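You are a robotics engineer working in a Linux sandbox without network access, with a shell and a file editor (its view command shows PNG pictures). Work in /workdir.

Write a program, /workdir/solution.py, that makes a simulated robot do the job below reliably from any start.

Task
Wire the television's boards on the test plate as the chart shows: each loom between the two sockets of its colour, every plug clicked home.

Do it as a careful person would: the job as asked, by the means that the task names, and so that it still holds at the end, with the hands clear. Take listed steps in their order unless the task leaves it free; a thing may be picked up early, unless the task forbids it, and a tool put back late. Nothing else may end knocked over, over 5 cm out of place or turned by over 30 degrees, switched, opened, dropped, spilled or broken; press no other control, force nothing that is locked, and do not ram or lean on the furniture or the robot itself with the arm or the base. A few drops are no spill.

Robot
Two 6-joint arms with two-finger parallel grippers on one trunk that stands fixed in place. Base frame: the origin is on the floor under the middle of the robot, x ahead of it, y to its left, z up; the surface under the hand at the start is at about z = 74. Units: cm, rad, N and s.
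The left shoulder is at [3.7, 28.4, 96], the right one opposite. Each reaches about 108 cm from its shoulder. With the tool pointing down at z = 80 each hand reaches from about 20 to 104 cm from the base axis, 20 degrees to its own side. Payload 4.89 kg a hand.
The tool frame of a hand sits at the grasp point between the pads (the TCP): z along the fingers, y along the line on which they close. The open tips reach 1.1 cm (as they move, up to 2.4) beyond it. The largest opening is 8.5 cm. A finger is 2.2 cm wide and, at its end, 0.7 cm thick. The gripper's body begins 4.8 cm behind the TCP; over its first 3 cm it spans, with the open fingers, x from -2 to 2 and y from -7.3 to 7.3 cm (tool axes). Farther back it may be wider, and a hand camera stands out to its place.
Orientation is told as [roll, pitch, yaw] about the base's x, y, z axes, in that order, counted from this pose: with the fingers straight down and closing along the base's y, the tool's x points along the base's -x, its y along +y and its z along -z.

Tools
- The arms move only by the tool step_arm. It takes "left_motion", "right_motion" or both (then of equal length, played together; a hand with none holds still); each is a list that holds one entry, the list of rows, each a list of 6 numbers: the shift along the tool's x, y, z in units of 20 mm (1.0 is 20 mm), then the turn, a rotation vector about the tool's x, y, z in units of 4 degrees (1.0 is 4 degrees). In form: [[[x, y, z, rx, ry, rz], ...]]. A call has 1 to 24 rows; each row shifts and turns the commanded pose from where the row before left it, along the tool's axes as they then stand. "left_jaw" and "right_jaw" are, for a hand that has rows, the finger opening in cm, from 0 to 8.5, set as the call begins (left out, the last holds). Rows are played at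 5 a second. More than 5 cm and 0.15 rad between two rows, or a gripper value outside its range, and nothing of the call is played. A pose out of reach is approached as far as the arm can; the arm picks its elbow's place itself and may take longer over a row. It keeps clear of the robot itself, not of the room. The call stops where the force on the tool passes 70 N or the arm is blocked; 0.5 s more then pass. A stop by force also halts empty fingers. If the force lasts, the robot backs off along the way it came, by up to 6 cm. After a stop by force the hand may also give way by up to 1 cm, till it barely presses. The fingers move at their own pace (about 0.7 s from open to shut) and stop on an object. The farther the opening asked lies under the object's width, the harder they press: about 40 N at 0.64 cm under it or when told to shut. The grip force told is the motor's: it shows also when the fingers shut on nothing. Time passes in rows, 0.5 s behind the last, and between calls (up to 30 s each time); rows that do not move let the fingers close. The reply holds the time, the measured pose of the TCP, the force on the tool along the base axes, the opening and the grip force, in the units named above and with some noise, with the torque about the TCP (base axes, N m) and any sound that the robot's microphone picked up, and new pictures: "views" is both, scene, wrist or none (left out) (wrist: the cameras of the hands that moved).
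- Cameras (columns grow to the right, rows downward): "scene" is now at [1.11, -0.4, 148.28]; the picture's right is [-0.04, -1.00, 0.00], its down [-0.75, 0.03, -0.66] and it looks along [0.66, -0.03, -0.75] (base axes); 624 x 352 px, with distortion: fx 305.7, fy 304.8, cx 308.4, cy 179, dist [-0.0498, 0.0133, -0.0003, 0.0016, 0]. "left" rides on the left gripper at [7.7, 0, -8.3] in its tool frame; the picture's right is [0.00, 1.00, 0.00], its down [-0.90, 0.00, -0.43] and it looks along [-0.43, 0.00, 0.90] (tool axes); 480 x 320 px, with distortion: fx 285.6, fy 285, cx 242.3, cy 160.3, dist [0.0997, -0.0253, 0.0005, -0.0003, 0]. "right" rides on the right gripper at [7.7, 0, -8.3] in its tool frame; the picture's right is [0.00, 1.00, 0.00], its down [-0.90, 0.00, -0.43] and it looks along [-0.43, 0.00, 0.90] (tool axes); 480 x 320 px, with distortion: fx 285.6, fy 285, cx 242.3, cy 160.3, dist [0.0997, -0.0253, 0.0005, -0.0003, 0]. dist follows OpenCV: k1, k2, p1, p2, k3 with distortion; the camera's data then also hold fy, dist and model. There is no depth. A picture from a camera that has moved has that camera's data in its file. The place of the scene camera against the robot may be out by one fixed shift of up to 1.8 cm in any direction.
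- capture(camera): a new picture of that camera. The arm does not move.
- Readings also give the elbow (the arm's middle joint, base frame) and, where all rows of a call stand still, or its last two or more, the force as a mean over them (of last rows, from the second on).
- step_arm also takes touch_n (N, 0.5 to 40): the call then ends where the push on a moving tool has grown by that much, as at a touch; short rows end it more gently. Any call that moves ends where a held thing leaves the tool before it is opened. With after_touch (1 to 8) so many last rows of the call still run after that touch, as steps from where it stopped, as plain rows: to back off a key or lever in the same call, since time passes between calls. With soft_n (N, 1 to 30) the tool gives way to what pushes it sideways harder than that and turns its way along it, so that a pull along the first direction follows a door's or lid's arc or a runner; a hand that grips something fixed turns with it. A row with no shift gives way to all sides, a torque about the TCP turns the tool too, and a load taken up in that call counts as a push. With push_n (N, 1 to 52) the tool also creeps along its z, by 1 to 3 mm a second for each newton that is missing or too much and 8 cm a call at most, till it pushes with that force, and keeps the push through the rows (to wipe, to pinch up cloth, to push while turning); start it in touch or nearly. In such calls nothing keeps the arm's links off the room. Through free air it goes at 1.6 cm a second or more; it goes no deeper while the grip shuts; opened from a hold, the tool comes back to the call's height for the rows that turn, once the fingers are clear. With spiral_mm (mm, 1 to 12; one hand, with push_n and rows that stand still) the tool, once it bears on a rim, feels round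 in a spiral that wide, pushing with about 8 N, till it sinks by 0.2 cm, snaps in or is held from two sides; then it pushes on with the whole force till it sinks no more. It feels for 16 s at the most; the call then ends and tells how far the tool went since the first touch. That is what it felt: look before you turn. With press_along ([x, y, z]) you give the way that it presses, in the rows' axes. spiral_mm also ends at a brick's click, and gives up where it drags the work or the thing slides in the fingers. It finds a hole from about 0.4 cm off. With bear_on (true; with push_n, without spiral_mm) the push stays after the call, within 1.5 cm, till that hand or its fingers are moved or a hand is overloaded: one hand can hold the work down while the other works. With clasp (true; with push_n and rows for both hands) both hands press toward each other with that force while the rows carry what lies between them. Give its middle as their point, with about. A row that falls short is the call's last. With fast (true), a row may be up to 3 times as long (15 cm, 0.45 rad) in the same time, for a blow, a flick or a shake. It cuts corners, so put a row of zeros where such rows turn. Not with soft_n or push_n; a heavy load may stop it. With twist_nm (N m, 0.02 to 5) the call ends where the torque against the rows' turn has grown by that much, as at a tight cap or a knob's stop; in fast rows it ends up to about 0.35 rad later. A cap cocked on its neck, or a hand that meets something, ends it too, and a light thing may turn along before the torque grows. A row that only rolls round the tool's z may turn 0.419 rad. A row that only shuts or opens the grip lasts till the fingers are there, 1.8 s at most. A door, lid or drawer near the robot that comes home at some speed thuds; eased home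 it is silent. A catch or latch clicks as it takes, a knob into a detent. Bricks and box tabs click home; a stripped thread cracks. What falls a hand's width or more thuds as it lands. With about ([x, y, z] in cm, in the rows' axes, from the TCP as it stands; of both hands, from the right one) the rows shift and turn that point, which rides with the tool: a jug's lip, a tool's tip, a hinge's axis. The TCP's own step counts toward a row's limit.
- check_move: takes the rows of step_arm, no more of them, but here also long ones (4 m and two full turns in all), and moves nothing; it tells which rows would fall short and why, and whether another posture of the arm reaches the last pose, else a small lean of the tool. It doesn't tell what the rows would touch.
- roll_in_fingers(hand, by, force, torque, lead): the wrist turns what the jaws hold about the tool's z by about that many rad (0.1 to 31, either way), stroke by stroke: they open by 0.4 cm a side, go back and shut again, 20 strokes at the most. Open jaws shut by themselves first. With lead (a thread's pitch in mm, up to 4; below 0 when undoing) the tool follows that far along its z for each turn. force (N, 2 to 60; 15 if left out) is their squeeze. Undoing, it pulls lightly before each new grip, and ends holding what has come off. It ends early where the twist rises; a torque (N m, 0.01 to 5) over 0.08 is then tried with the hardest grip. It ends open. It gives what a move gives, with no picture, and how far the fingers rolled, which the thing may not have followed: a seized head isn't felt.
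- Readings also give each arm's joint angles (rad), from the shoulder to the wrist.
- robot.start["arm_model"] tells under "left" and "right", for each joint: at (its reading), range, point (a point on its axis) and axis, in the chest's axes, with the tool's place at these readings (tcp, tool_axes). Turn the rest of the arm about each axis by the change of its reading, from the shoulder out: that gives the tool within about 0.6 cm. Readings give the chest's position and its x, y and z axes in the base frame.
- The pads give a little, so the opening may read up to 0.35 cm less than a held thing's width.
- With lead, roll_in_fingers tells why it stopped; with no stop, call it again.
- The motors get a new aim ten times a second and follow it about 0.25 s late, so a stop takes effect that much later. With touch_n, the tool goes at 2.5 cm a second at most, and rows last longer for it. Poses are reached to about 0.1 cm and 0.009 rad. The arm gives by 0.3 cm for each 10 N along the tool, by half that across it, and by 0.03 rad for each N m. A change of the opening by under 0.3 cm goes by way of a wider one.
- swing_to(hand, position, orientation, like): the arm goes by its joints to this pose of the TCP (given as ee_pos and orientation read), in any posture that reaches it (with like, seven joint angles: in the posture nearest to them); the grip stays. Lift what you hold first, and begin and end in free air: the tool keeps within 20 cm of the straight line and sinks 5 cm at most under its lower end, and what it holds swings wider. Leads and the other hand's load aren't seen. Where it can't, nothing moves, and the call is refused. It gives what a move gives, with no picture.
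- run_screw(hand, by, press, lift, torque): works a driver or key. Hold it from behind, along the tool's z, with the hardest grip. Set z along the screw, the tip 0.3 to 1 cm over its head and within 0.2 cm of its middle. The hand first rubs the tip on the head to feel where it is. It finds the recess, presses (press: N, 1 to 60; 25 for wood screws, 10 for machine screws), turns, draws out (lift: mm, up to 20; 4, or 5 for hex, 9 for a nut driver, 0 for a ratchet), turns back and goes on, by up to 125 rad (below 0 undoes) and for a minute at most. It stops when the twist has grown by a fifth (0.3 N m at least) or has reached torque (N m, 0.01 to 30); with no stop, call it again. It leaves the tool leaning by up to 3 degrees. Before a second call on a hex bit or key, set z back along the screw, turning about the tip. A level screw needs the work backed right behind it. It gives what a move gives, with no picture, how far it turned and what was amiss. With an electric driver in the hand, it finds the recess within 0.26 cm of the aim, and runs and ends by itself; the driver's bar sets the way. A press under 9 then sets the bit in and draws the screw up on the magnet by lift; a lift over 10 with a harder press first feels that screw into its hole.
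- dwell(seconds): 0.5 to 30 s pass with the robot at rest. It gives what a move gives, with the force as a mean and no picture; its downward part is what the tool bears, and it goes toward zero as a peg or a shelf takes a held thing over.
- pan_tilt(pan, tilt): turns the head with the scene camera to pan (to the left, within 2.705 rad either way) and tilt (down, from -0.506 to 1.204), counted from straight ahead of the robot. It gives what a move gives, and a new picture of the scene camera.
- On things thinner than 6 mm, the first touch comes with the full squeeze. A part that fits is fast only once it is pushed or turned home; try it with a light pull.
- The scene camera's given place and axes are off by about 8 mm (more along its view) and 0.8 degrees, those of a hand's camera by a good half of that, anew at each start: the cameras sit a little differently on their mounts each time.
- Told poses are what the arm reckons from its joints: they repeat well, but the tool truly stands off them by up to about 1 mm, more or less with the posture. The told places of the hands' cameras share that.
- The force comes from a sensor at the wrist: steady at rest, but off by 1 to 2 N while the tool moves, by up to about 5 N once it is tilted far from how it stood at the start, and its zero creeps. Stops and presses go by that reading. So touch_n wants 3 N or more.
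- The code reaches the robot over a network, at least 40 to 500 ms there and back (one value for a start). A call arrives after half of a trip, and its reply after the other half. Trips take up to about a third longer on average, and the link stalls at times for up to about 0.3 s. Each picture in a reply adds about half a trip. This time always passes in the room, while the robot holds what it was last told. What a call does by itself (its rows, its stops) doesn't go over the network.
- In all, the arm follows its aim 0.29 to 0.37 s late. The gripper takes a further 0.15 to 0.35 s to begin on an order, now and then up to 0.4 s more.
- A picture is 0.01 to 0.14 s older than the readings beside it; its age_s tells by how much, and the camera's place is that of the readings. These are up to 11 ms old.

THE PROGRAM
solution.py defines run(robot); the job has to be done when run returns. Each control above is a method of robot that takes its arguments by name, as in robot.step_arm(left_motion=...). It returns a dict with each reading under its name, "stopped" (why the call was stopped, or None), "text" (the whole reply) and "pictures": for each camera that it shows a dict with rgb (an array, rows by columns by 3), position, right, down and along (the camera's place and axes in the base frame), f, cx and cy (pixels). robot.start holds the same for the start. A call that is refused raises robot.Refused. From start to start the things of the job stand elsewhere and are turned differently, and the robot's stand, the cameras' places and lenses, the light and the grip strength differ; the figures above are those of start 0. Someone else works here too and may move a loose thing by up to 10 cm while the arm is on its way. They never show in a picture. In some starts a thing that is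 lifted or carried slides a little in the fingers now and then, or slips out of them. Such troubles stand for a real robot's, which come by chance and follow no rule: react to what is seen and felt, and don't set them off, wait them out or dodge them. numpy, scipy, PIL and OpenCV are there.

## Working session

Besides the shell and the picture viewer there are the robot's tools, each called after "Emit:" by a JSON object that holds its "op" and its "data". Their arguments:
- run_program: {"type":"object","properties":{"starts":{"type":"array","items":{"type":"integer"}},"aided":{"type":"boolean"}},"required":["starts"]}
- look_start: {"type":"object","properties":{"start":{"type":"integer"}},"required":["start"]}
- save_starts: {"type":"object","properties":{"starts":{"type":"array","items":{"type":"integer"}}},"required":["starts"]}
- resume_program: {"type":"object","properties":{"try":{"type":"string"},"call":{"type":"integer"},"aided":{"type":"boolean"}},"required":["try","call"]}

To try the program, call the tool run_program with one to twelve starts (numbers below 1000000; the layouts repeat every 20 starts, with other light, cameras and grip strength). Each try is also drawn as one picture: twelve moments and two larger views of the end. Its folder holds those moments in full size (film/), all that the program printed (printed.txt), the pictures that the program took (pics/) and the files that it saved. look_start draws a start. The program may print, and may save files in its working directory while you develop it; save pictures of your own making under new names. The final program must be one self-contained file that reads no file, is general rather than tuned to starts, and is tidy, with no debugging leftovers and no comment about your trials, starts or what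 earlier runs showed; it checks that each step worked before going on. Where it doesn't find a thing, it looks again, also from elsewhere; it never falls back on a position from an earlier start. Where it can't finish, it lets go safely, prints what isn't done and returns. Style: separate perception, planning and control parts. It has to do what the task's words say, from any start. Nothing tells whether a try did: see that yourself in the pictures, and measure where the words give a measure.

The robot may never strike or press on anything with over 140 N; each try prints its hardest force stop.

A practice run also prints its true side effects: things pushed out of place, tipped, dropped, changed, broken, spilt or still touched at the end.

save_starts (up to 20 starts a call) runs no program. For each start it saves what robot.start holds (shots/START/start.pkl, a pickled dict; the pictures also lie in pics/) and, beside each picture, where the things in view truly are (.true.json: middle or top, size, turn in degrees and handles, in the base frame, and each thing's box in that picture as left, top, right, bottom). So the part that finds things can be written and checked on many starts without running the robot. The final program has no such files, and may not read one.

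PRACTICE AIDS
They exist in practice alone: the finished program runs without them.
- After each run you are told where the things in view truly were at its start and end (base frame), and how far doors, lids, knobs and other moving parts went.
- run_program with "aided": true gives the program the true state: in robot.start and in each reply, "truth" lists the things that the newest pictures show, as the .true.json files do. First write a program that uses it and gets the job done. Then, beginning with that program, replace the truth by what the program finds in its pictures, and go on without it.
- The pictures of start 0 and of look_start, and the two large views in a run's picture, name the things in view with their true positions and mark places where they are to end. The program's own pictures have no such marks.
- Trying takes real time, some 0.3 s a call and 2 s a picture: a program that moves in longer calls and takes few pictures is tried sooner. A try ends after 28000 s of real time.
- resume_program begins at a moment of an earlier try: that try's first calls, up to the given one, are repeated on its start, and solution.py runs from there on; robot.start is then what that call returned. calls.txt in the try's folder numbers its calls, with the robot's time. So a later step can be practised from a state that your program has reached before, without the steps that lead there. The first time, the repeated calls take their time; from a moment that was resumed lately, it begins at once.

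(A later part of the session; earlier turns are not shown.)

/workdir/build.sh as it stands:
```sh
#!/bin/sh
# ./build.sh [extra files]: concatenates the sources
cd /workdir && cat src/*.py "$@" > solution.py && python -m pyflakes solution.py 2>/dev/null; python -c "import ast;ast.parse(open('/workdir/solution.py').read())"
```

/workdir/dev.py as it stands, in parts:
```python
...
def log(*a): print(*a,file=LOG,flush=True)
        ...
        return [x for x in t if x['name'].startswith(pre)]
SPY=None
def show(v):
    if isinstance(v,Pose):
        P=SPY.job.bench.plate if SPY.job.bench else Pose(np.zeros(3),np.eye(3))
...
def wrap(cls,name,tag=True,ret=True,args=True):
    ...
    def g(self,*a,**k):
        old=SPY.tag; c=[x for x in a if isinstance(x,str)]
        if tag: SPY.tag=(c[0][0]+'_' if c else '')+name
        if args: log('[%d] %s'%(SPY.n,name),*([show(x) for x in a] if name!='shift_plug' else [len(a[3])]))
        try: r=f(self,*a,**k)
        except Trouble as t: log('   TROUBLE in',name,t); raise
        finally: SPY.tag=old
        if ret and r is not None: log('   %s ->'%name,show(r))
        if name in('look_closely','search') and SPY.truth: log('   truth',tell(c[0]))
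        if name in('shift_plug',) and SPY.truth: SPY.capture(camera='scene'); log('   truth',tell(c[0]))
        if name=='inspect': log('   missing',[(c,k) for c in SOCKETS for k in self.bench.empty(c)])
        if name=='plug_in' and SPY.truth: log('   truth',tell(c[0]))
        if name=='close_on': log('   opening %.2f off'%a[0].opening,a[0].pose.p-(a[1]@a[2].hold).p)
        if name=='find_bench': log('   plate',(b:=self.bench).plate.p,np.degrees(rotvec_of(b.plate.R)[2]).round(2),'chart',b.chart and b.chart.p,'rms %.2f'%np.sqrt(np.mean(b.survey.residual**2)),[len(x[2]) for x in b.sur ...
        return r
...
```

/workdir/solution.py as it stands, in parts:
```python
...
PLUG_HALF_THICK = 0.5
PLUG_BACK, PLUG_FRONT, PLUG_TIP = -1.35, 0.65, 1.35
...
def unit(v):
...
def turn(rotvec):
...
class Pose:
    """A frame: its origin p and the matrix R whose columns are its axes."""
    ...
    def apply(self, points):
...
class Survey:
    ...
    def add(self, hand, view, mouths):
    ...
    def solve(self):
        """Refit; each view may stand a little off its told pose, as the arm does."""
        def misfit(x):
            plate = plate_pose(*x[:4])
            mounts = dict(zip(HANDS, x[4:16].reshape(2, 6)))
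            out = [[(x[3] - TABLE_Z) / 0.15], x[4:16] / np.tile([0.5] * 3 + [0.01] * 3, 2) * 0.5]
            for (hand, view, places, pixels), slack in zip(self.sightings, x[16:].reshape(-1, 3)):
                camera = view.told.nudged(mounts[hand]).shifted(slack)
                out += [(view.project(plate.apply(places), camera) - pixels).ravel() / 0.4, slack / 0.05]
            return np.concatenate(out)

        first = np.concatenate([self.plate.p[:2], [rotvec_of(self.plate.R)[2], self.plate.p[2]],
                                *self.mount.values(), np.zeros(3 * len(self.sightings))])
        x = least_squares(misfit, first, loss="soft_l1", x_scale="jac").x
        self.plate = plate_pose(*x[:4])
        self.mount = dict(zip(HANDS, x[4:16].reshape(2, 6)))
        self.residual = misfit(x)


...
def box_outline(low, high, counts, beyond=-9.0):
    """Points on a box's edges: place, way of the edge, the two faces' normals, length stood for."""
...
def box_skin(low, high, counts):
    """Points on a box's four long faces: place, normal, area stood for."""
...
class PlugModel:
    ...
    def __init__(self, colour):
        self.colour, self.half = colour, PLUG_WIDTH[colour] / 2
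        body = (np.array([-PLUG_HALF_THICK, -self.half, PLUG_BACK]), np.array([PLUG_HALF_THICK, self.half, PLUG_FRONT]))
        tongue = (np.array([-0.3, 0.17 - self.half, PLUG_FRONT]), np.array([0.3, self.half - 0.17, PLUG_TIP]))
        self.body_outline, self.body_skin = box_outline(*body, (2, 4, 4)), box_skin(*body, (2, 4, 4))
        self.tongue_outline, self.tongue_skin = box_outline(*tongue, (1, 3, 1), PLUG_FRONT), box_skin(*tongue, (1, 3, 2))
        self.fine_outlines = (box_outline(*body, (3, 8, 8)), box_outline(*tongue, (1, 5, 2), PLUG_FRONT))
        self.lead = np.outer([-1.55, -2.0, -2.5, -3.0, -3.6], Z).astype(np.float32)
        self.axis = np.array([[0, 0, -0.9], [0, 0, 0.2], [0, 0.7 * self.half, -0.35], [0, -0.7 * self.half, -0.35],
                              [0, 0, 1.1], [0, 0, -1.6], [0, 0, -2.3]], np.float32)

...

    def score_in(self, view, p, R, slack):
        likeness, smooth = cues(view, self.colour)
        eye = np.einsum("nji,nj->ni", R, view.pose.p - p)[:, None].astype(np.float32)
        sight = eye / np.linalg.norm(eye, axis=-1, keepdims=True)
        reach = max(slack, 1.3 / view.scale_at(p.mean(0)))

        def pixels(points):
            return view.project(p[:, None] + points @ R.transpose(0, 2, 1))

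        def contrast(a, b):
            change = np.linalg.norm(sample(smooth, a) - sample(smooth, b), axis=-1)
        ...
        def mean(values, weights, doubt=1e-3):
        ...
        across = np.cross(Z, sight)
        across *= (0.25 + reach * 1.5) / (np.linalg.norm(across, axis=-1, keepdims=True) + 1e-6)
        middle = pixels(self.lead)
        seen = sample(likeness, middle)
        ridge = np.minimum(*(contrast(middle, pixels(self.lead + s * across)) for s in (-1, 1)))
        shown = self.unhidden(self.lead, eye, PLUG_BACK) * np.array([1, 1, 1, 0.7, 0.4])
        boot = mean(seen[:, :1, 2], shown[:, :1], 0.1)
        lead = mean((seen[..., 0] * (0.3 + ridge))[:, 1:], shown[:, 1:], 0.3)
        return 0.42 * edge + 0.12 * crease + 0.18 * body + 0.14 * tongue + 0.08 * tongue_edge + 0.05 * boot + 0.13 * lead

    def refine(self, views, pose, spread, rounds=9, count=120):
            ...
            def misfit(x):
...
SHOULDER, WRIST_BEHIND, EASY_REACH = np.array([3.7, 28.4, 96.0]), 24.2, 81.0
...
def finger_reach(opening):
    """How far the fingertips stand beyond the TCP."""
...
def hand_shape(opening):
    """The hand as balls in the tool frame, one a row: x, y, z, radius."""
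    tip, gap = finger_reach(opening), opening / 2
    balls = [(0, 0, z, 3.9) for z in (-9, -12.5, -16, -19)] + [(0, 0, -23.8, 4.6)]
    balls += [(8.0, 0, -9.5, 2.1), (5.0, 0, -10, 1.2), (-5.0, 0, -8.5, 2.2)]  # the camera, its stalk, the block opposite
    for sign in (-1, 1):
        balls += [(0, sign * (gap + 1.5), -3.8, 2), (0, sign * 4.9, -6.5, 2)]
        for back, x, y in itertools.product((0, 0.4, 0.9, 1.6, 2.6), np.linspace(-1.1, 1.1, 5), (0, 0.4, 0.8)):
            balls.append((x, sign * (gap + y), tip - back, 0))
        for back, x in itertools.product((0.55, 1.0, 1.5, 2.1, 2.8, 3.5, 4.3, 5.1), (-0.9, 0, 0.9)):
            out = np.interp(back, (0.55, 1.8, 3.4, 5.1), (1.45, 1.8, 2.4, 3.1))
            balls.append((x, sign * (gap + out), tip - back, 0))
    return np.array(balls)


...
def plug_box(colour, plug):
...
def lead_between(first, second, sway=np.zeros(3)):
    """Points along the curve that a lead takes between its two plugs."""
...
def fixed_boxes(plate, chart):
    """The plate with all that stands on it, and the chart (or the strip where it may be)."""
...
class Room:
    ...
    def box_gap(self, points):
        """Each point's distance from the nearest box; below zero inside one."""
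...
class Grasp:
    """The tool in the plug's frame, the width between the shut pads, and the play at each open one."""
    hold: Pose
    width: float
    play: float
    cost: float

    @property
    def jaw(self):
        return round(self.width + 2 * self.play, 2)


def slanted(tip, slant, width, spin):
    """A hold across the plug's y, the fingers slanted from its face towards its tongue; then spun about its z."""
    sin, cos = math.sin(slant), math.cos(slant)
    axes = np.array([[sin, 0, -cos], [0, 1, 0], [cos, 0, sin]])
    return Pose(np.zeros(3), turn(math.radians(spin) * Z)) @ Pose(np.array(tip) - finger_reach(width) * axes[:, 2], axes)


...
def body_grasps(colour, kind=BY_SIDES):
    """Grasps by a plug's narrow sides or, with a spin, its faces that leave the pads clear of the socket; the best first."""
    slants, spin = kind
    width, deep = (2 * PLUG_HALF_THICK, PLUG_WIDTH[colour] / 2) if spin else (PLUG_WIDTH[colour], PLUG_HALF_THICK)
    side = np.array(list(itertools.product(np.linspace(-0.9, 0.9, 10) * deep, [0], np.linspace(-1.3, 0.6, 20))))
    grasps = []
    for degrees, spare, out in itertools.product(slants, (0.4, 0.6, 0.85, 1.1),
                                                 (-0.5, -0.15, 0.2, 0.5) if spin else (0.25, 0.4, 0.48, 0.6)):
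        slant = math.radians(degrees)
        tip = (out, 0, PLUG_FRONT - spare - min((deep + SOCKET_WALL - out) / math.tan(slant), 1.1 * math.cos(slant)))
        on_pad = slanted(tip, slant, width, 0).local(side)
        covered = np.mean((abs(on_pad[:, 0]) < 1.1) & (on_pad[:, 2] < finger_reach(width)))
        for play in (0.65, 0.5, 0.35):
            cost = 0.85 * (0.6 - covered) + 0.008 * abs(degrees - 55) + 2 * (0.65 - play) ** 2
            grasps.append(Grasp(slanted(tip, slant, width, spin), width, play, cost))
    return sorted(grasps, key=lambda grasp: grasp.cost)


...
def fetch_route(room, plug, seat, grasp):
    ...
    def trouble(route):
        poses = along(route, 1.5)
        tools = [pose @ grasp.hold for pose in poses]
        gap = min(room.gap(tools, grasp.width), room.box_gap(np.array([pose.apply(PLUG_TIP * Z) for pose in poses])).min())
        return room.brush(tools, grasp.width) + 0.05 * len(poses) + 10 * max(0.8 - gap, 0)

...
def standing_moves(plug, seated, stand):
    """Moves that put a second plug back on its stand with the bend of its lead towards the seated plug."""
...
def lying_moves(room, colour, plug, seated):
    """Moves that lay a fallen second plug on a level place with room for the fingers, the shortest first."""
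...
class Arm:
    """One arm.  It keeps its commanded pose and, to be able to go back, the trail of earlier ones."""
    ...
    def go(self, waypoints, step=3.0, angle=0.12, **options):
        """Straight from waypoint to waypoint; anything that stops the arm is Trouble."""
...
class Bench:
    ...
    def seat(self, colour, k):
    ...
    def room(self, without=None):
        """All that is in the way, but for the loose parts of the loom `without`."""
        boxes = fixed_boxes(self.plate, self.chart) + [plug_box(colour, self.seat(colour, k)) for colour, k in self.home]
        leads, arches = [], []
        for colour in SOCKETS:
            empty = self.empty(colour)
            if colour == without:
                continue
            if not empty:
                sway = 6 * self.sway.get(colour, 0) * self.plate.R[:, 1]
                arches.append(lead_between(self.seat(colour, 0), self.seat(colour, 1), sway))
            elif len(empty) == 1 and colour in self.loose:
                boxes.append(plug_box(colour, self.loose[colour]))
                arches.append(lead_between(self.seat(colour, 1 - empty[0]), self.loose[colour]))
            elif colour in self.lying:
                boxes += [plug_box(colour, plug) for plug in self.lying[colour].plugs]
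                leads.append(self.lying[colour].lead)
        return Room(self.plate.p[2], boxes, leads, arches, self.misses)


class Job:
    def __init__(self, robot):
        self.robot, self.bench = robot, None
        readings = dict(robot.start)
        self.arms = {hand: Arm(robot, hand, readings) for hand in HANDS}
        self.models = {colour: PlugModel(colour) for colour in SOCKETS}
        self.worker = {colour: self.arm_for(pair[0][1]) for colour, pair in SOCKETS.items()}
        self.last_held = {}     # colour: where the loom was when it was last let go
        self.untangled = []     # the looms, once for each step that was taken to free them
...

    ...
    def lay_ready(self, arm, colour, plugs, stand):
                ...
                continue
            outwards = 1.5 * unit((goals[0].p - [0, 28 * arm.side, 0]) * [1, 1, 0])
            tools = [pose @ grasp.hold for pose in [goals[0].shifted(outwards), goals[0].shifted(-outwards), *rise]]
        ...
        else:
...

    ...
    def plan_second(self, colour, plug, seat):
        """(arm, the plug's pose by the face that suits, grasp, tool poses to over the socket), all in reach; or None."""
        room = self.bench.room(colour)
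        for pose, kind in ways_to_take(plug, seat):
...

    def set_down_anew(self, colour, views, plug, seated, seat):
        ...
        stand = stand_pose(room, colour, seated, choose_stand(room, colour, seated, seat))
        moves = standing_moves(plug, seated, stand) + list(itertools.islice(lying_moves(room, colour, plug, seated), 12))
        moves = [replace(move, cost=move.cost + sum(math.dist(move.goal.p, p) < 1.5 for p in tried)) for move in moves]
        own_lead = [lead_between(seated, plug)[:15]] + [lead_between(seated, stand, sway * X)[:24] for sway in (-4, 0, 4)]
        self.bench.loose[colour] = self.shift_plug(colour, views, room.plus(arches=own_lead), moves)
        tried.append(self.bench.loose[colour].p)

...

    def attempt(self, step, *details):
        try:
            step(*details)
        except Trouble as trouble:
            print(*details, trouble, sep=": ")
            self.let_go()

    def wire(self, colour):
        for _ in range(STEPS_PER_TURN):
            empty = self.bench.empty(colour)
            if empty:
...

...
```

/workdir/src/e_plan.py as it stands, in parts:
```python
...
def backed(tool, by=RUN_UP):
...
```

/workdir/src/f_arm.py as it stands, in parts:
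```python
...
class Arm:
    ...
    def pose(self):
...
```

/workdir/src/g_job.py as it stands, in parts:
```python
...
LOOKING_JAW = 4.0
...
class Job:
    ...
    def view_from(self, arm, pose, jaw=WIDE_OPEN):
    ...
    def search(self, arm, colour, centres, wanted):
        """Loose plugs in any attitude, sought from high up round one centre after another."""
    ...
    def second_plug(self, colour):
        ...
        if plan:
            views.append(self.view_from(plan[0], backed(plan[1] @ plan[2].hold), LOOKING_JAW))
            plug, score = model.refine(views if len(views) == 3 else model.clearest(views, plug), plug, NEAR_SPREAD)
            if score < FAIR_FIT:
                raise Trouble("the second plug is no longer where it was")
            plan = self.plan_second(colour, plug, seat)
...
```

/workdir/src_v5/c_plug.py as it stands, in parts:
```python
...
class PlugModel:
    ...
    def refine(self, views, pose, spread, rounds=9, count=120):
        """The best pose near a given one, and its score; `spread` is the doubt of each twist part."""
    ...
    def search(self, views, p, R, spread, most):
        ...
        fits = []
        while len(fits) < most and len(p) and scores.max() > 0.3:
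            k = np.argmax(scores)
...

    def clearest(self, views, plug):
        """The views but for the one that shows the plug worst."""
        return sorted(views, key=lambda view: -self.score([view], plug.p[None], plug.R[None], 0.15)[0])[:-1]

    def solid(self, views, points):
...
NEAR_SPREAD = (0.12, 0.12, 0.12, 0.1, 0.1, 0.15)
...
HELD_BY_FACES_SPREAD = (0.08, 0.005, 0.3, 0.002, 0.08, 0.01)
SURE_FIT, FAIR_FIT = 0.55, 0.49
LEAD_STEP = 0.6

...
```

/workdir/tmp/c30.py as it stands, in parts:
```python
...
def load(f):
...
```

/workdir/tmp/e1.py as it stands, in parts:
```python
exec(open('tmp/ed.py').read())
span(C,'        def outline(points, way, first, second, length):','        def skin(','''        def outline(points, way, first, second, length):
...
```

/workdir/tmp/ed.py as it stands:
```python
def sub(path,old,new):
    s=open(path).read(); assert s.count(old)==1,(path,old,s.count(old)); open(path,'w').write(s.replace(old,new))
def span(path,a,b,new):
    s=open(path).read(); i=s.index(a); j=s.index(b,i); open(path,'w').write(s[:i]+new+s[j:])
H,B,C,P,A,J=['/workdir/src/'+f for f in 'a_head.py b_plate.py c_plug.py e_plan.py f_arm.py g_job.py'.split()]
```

```bash
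cd /workdir && python3 - <<'E'
exec(open('tmp/ed.py').read())
sub(C,'''    def clearest(self, views, plug):
        """The views but for the one that shows the plug worst."""
        return sorted(views, key=lambda view: -self.score([view], plug.p[None], plug.R[None], 0.15)[0])[:-1]
''','''    def shown(self, view, plug):
        """How well one view shows a plug at this pose."""
        return self.score([view], plug.p[None], plug.R[None], 0.15)[0]

    def clearest(self, views, plug):
        """The views but for the one that shows the plug worst."""
        return sorted(views, key=lambda view: -self.shown(view, plug))[:-1]
''')
sub(C,'''SURE_FIT, FAIR_FIT = 0.55, 0.49
''','''SURE_FIT, FAIR_FIT, NO_FIT = 0.55, 0.49, 0.3
''')
sub(C,"while len(fits) < most and len(p) and scores.max() > 0.3:","while len(fits) < most and len(p) and scores.max() > NO_FIT:")
sub(J,'''            views.append(self.view_from(plan[0], backed(plan[1] @ plan[2].hold), LOOKING_JAW))
            plug, score = model.refine(views if len(views) == 3 else model.clearest(views, plug), plug, NEAR_SPREAD)
            if score < FAIR_FIT:
                raise''','''            arm, pose, grasp, _ = plan
            views.append(self.view_from(arm, backed(pose @ grasp.hold), LOOKING_JAW))
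            plug, score = model.refine(views if len(views) == 3 else model.clearest(views, plug), plug, NEAR_SPREAD)
            if score < FAIR_FIT or model.shown(views[-1], plug) < NO_FIT:
                bench.misses.append(pose @ grasp.hold)
                raise''')
E
ls runs/059_start42 | grep -v '^p[0-9]'; ls shots/2 shots/2/pics; python3 - <<'E'
import json,glob,re,numpy as np,pickle
for d in sorted(glob.glob('/workdir/runs/0[3-5]*')):
    if int(d.split('/')[-1][:3]) not in (35,36,37,38,39,54,59): continue
    s=int(d.split('start')[-1]); 
    try: L=open(d+'/log.txt').read()
    except: continue
    m=re.search(r'plate \[([^\]]*)\] (\S+)',L)
    if not m: continue
    p=np.array(m.group(1).split(),float); yaw=np.radians(float(m.group(2))); R=np.array([[np.cos(yaw),-np.sin(yaw)],[np.sin(yaw),np.cos(yaw)]])
    T={}
    for f in glob.glob('/workdir/shots/%d/pics/*.true.json'%(s%20)):
        t=json.load(open(f)); t=t['things'] if isinstance(t,dict) else t
        for x in t:
            if x['name'].endswith('plug') or ' plug' in x['name']: T.setdefault(x['name'].split()[0],[]).append(x['centre'][:2])
    out=[]
    for c in 'blue green orange yellow red'.split():
        m=re.search(r'first_plug %s\n(?:.*\n)*?   plan_first P\(\[([^\]]*)\]'%c,L)
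        if not m or c not in T: out.append('-'); continue
        q=p[:2]+R@np.array(m.group(1).split(),float)[:2]
        out.append('%.1f'%min(np.linalg.norm(q-np.array(T[c]),axis=1)))
    print(d.split('/')[-1],out)
E
```

```text
calls.txt
film
film.png
log.txt
pics
printed.txt
solution.py
shots/2:
pics
start.pkl

shots/2/pics:
000_left.json
000_left.png
000_left.true.json
000_right.json
000_right.png
000_right.true.json
000_scene.json
000_scene.png
000_scene.true.json
036_start27 ['0.1', '0.0', '0.0', '0.2', '0.2']
036_start28 ['0.1', '0.1', '0.1', '0.1', '0.1']
036_start29 ['0.1', '0.1', '0.1', '0.1', '0.1']
036_start30 ['0.1', '0.1', '68.0', '0.1', '0.2']
038_start31 ['0.2', '0.2', '0.1', '0.2', '0.2']
038_start32 ['0.0', '0.0', '0.1', '0.0', '0.1']
038_start33 ['0.1', '0.1', '0.1', '0.1', '0.1']
038_start34 ['0.1', '0.1', '0.2', '0.1', '0.2']
054_start39 ['0.0', '0.1', '0.2', '0.1', '0.1']
054_start41 ['0.1', '0.1', '0.1', '0.2', '0.2']
054_start43 ['0.1', '0.1', '0.1', '0.1', '0.1']
054_start46 ['0.1', '0.1', '0.3', '0.0', '0.1']
059_start40 ['0.1', '0.1', '0.1', '0.0', '0.0']
059_start42 ['0.1', '0.1', '0.1', '0.0', '0.1']
059_start44 ['0.1', '0.1', '0.2', '0.1', '0.1']
059_start45 ['0.1', '0.1', '0.1', '0.1', '0.2']
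059_start47 ['0.1', '0.1', '0.1', '0.2', '0.1']
059_start48 ['0.1', '0.1', '0.1', '0.1', '0.1']
059_start49 ['0.2', '0.1', '0.1', '0.1', '0.2']
059_start58 ['8.6', '0.1', '0.0', '0.1', '0.1']
```

```bash
cd /workdir && grep -n -A4 'first_plug orange' runs/036_start30/log.txt | cut -c1-170 | head -14; python3 - <<'E'
import json,glob
for f in glob.glob('/workdir/shots/10/pics/*.true.json'):
    t=json.load(open(f)); t=t['things'] if isinstance(t,dict) else t
    print([(x['name'],x['centre']) for x in t if x['name'].startswith('orange')])
E
./build.sh; awk 'length>120{print FILENAME":"FNR": "length}' src/*.py; python3 - <<'E'
import ast,re
s=open('/workdir/solution.py').read(); t=ast.parse(s)
names=set()
for n in ast.walk(t):
    if isinstance(n,(ast.FunctionDef,ast.ClassDef)): names.add(n.name)
    if isinstance(n,ast.Name) and isinstance(n.ctx,ast.Store) and n.id.isupper(): names.add(n.id)
    if isinstance(n,ast.Attribute) and isinstance(n.ctx,ast.Store): names.add(n.attr)
print([x for x in names if len(re.findall(r'\b'+x+r'\b',s))<2])
print(len(s.splitlines()))
for n in ast.walk(t):
    if isinstance(n,(ast.FunctionDef,ast.ClassDef)) and not ast.get_docstring(n) and n.end_lineno-n.lineno>7: print(n.name,n.end_lineno-n.lineno,end='; ')
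E
```

```text
62:[137] first_plug orange
63-   plan_first P([9.58 44.18 0.50] a[-0.13 -0.99 0] n[0 0 1.00]) twin [0 -2.26 -1.08] (0, -8.8) None
64-[156] lay_ready left orange [P([9.58 44.18 0.50] a[-0.13 -0.99 0] n[0 0 1.00]) P([11.95 44.95 0.50] a[0.44 -0.90 0] n[0 0 1.00])] [0 -8.80]
65-[157] look_closely left orange [77.95 43.14 74.47]
66-   look_closely -> [P([8.20 44.94 0.89] a[0.02 -0.94 -0.35] n[0.84 0.21 -0.50]) [. . .]]
--
74:[173] first_plug orange
75-   plan_first P([1.93 48.62 0.50] a[-0.99 0.12 0] n[0 0 1.00]) twin [0 -3.32 -8.01] (0, -8.8) None
76-[176] lay_ready left orange [P([1.93 48.62 0.50] a[-0.99 0.12 0] n[0 0 1.00]) P([9.49 44.37 0.50] a[-0.36 -0.93 0] n[0 0 1.00])] [0 -8.80]
77-[177] look_closely left orange [70.29 47.57 74.47]
78-   look_closely -> [P([5.55 47.24 2.89] a[0.44 -0.88 0.16] n[-0.08 -0.22 -0.97]) [. . .]]
--
100:[203] first_plug orange
101-[206] search left orange [[72.90 45.21 74.47] [77.86 43.34 74.47] [54.49 3.90 73.97] [78.49 3.97 73.97]] 2
[('orange loom', [74.3, -33.1, 74.3]), ('orange plug', [76.2, -24.8, 74.5]), ('orange plug', [80.3, -26.9, 74.5])]
[('orange loom', [74.3, -33.1, 74.3]), ('orange plug', [76.2, -24.8, 74.5]), ('orange plug', [80.3, -26.9, 74.5])]
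[('orange loom', [74.3, -33.1, 74.3]), ('orange plug', [76.2, -24.8, 74.5]), ('orange plug', [80.3, -26.9, 74.5])]
src/c_plug.py:93: 121
src/c_plug.py:166: 121
src/e_plan.py:76: 121
src/e_plan.py:203: 121
src/e_plan.py:208: 125
src/e_plan.py:369: 123
src/g_job.py:37: 121
src/g_job.py:379: 121
src/g_job.py:394: 121
src/g_job.py:396: 122
['force', '__matmul__', 'residual']
1833
Job 423; __init__ 9; __init__ 9; score_in 47; __init__ 8; 
```

```bash
cd /workdir && python3 - <<'E'
exec(open('tmp/ed.py').read())
sub(B,'''        self.residual = misfit(x)
''','')
sub(A,'''    @property
    def force(self):
        return np.array(self.readings[self.hand + "_wrist_force"], float)

''','')
sub(C,'''        body = (np.array([-PLUG_HALF_THICK, -self.half, PLUG_BACK]), np.array([PLUG_HALF_THICK, self.half, PLUG_FRONT]))
        tongue = (np.array([-0.3, 0.17 - self.half, PLUG_FRONT]), np.array([0.3, self.half - 0.17, PLUG_TIP]))
        self.body_outline, self.body_skin = box_outline(*body, (2, 4, 4)), box_skin(*body, (2, 4, 4))
        self.tongue_outline, self.tongue_skin = box_outline(*tongue, (1, 3, 1), PLUG_FRONT), box_skin(*tongue, (1, 3, 2))
''','''        body = np.array([[-PLUG_HALF_THICK, -self.half, PLUG_BACK], [PLUG_HALF_THICK, self.half, PLUG_FRONT]])
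        tongue = np.array([[-0.3, 0.17 - self.half, PLUG_FRONT], [0.3, self.half - 0.17, PLUG_TIP]])
        self.body_outline, self.body_skin = box_outline(*body, (2, 4, 4)), box_skin(*body, (2, 4, 4))
        self.tongue_outline = box_outline(*tongue, (1, 3, 1), PLUG_FRONT)
        self.tongue_skin = box_skin(*tongue, (1, 3, 2))
''')
sub(C,'''        return 0.42 * edge + 0.12 * crease + 0.18 * body + 0.14 * tongue + 0.08 * tongue_edge + 0.05 * boot + 0.13 * lead
''','''        return (0.42 * edge + 0.12 * crease + 0.18 * body + 0.14 * tongue + 0.08 * tongue_edge
                + 0.05 * boot + 0.13 * lead)
''')
sub(C,'''    def score_in(self, view, p, R, slack):
''','''    def score_in(self, view, p, R, slack):
        """The edges and the colours of body, tongue, boot and lead, weighed together."""
''')
sub(P,'''    balls += [(8.0, 0, -9.5, 2.1), (5.0, 0, -10, 1.2), (-5.0, 0, -8.5, 2.2)]  # the camera, its stalk, the block opposite
''','''    balls += [(8.0, 0, -9.5, 2.1), (5.0, 0, -10, 1.2), (-5.0, 0, -8.5, 2.2)]  # camera, its stalk, the block opposite
''')
sub(P,'''    return Pose(np.zeros(3), turn(math.radians(spin) * Z)) @ Pose(np.array(tip) - finger_reach(width) * axes[:, 2], axes)
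''','''    hold = Pose(np.array(tip) - finger_reach(width) * axes[:, 2], axes)
    return Pose(np.zeros(3), turn(math.radians(spin) * Z)) @ hold
''')
sub(P,'''    """Grasps by a plug's narrow sides or, with a spin, its faces that leave the pads clear of the socket; the best first."""
''','''    """Grasps by a plug's narrow sides or, with a spin, by its faces; the best first.

    All leave the pads clear of the socket once the plug is home.
    """
''')
sub(P,'''        gap = min(room.gap(tools, grasp.width), room.box_gap(np.array([pose.apply(PLUG_TIP * Z) for pose in poses])).min())
''','''        tips = np.array([pose.apply(PLUG_TIP * Z) for pose in poses])
        gap = min(room.gap(tools, grasp.width), room.box_gap(tips).min())
''')
sub(J,'''        boxes = fixed_boxes(self.plate, self.chart) + [plug_box(colour, self.seat(colour, k)) for colour, k in self.home]
''','''        boxes = fixed_boxes(self.plate, self.chart)
        boxes += [plug_box(colour, self.seat(colour, k)) for colour, k in self.home]
''')
sub(J,'''        """(arm, the plug's pose by the face that suits, grasp, tool poses to over the socket), all in reach; or None."""
''','''        """(arm, the plug's pose as it is taken, grasp, tool poses to over the socket), all in reach; or None."""
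''')
sub(J,'''        moves = standing_moves(plug, seated, stand) + list(itertools.islice(lying_moves(room, colour, plug, seated), 12))
''','''        moves = [*standing_moves(plug, seated, stand), *itertools.islice(lying_moves(room, colour, plug, seated), 12)]
''')
sub(J,'''        own_lead = [lead_between(seated, plug)[:15]] + [lead_between(seated, stand, sway * X)[:24] for sway in (-4, 0, 4)]
''','''        own_lead = [lead_between(seated, plug)[:15]]
        own_lead += [lead_between(seated, stand, sway * X)[:24] for sway in (-4, 0, 4)]
''')
sub(J,"unit((goals[0].p - [0, 28 * arm.side, 0]) * [1, 1, 0])","unit((goals[0].p - SHOULDER * [1, arm.side, 1]) * [1, 1, 0])")
sub(J,'''class Job:
    def __init__''','''class Job:
    """The steps of the work.  Each checks itself and raises Trouble if it did not work."""

    def __init__''')
sub(J,'''    def attempt(self, step, *details):
        try:
            step(*details)
        except Trouble as trouble:
''','''    def attempt(self, step, *details):
        """Do a step.  If it fails, or a fit or a plan within it breaks down, say why and let go."""
        try:
            step(*details)
        except (Trouble, self.robot.Refused, ValueError, IndexError) as trouble:
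''')
sub(J,'''    def wire(self, colour):
''','''    def wire(self, colour):
        """Take the step that is due on a loom, again and again, till both its plugs are home."""
''')
sub('/workdir/dev.py',''''rms %.2f'%np.sqrt(np.mean(b.survey.residual**2)),''','')
sub('/workdir/dev.py','''SPY=None
''','''SPY=None
Arm.force=property(lambda s:np.array(s.readings[s.hand+'_wrist_force'],float))
''')
# blank lines between the parts
for f in (H,B,C,P,A,J):
    s=open(f).read().strip('\n')+'\n'
    open(f,'w').write(s if f==J else s+'\n\n')
E
./build.sh; awk 'length>120{print FILENAME":"FNR": "length}' src/*.py; python3 -m pycodestyle --max-line-length=120 solution.py 2>&1 | head; grep -n -i -E 'start [0-9]|trial|debug|TODO|earlier run|open\(' solution.py; cp -r src src_v6
```

```text
python3.13: No module named pycodestyle
```

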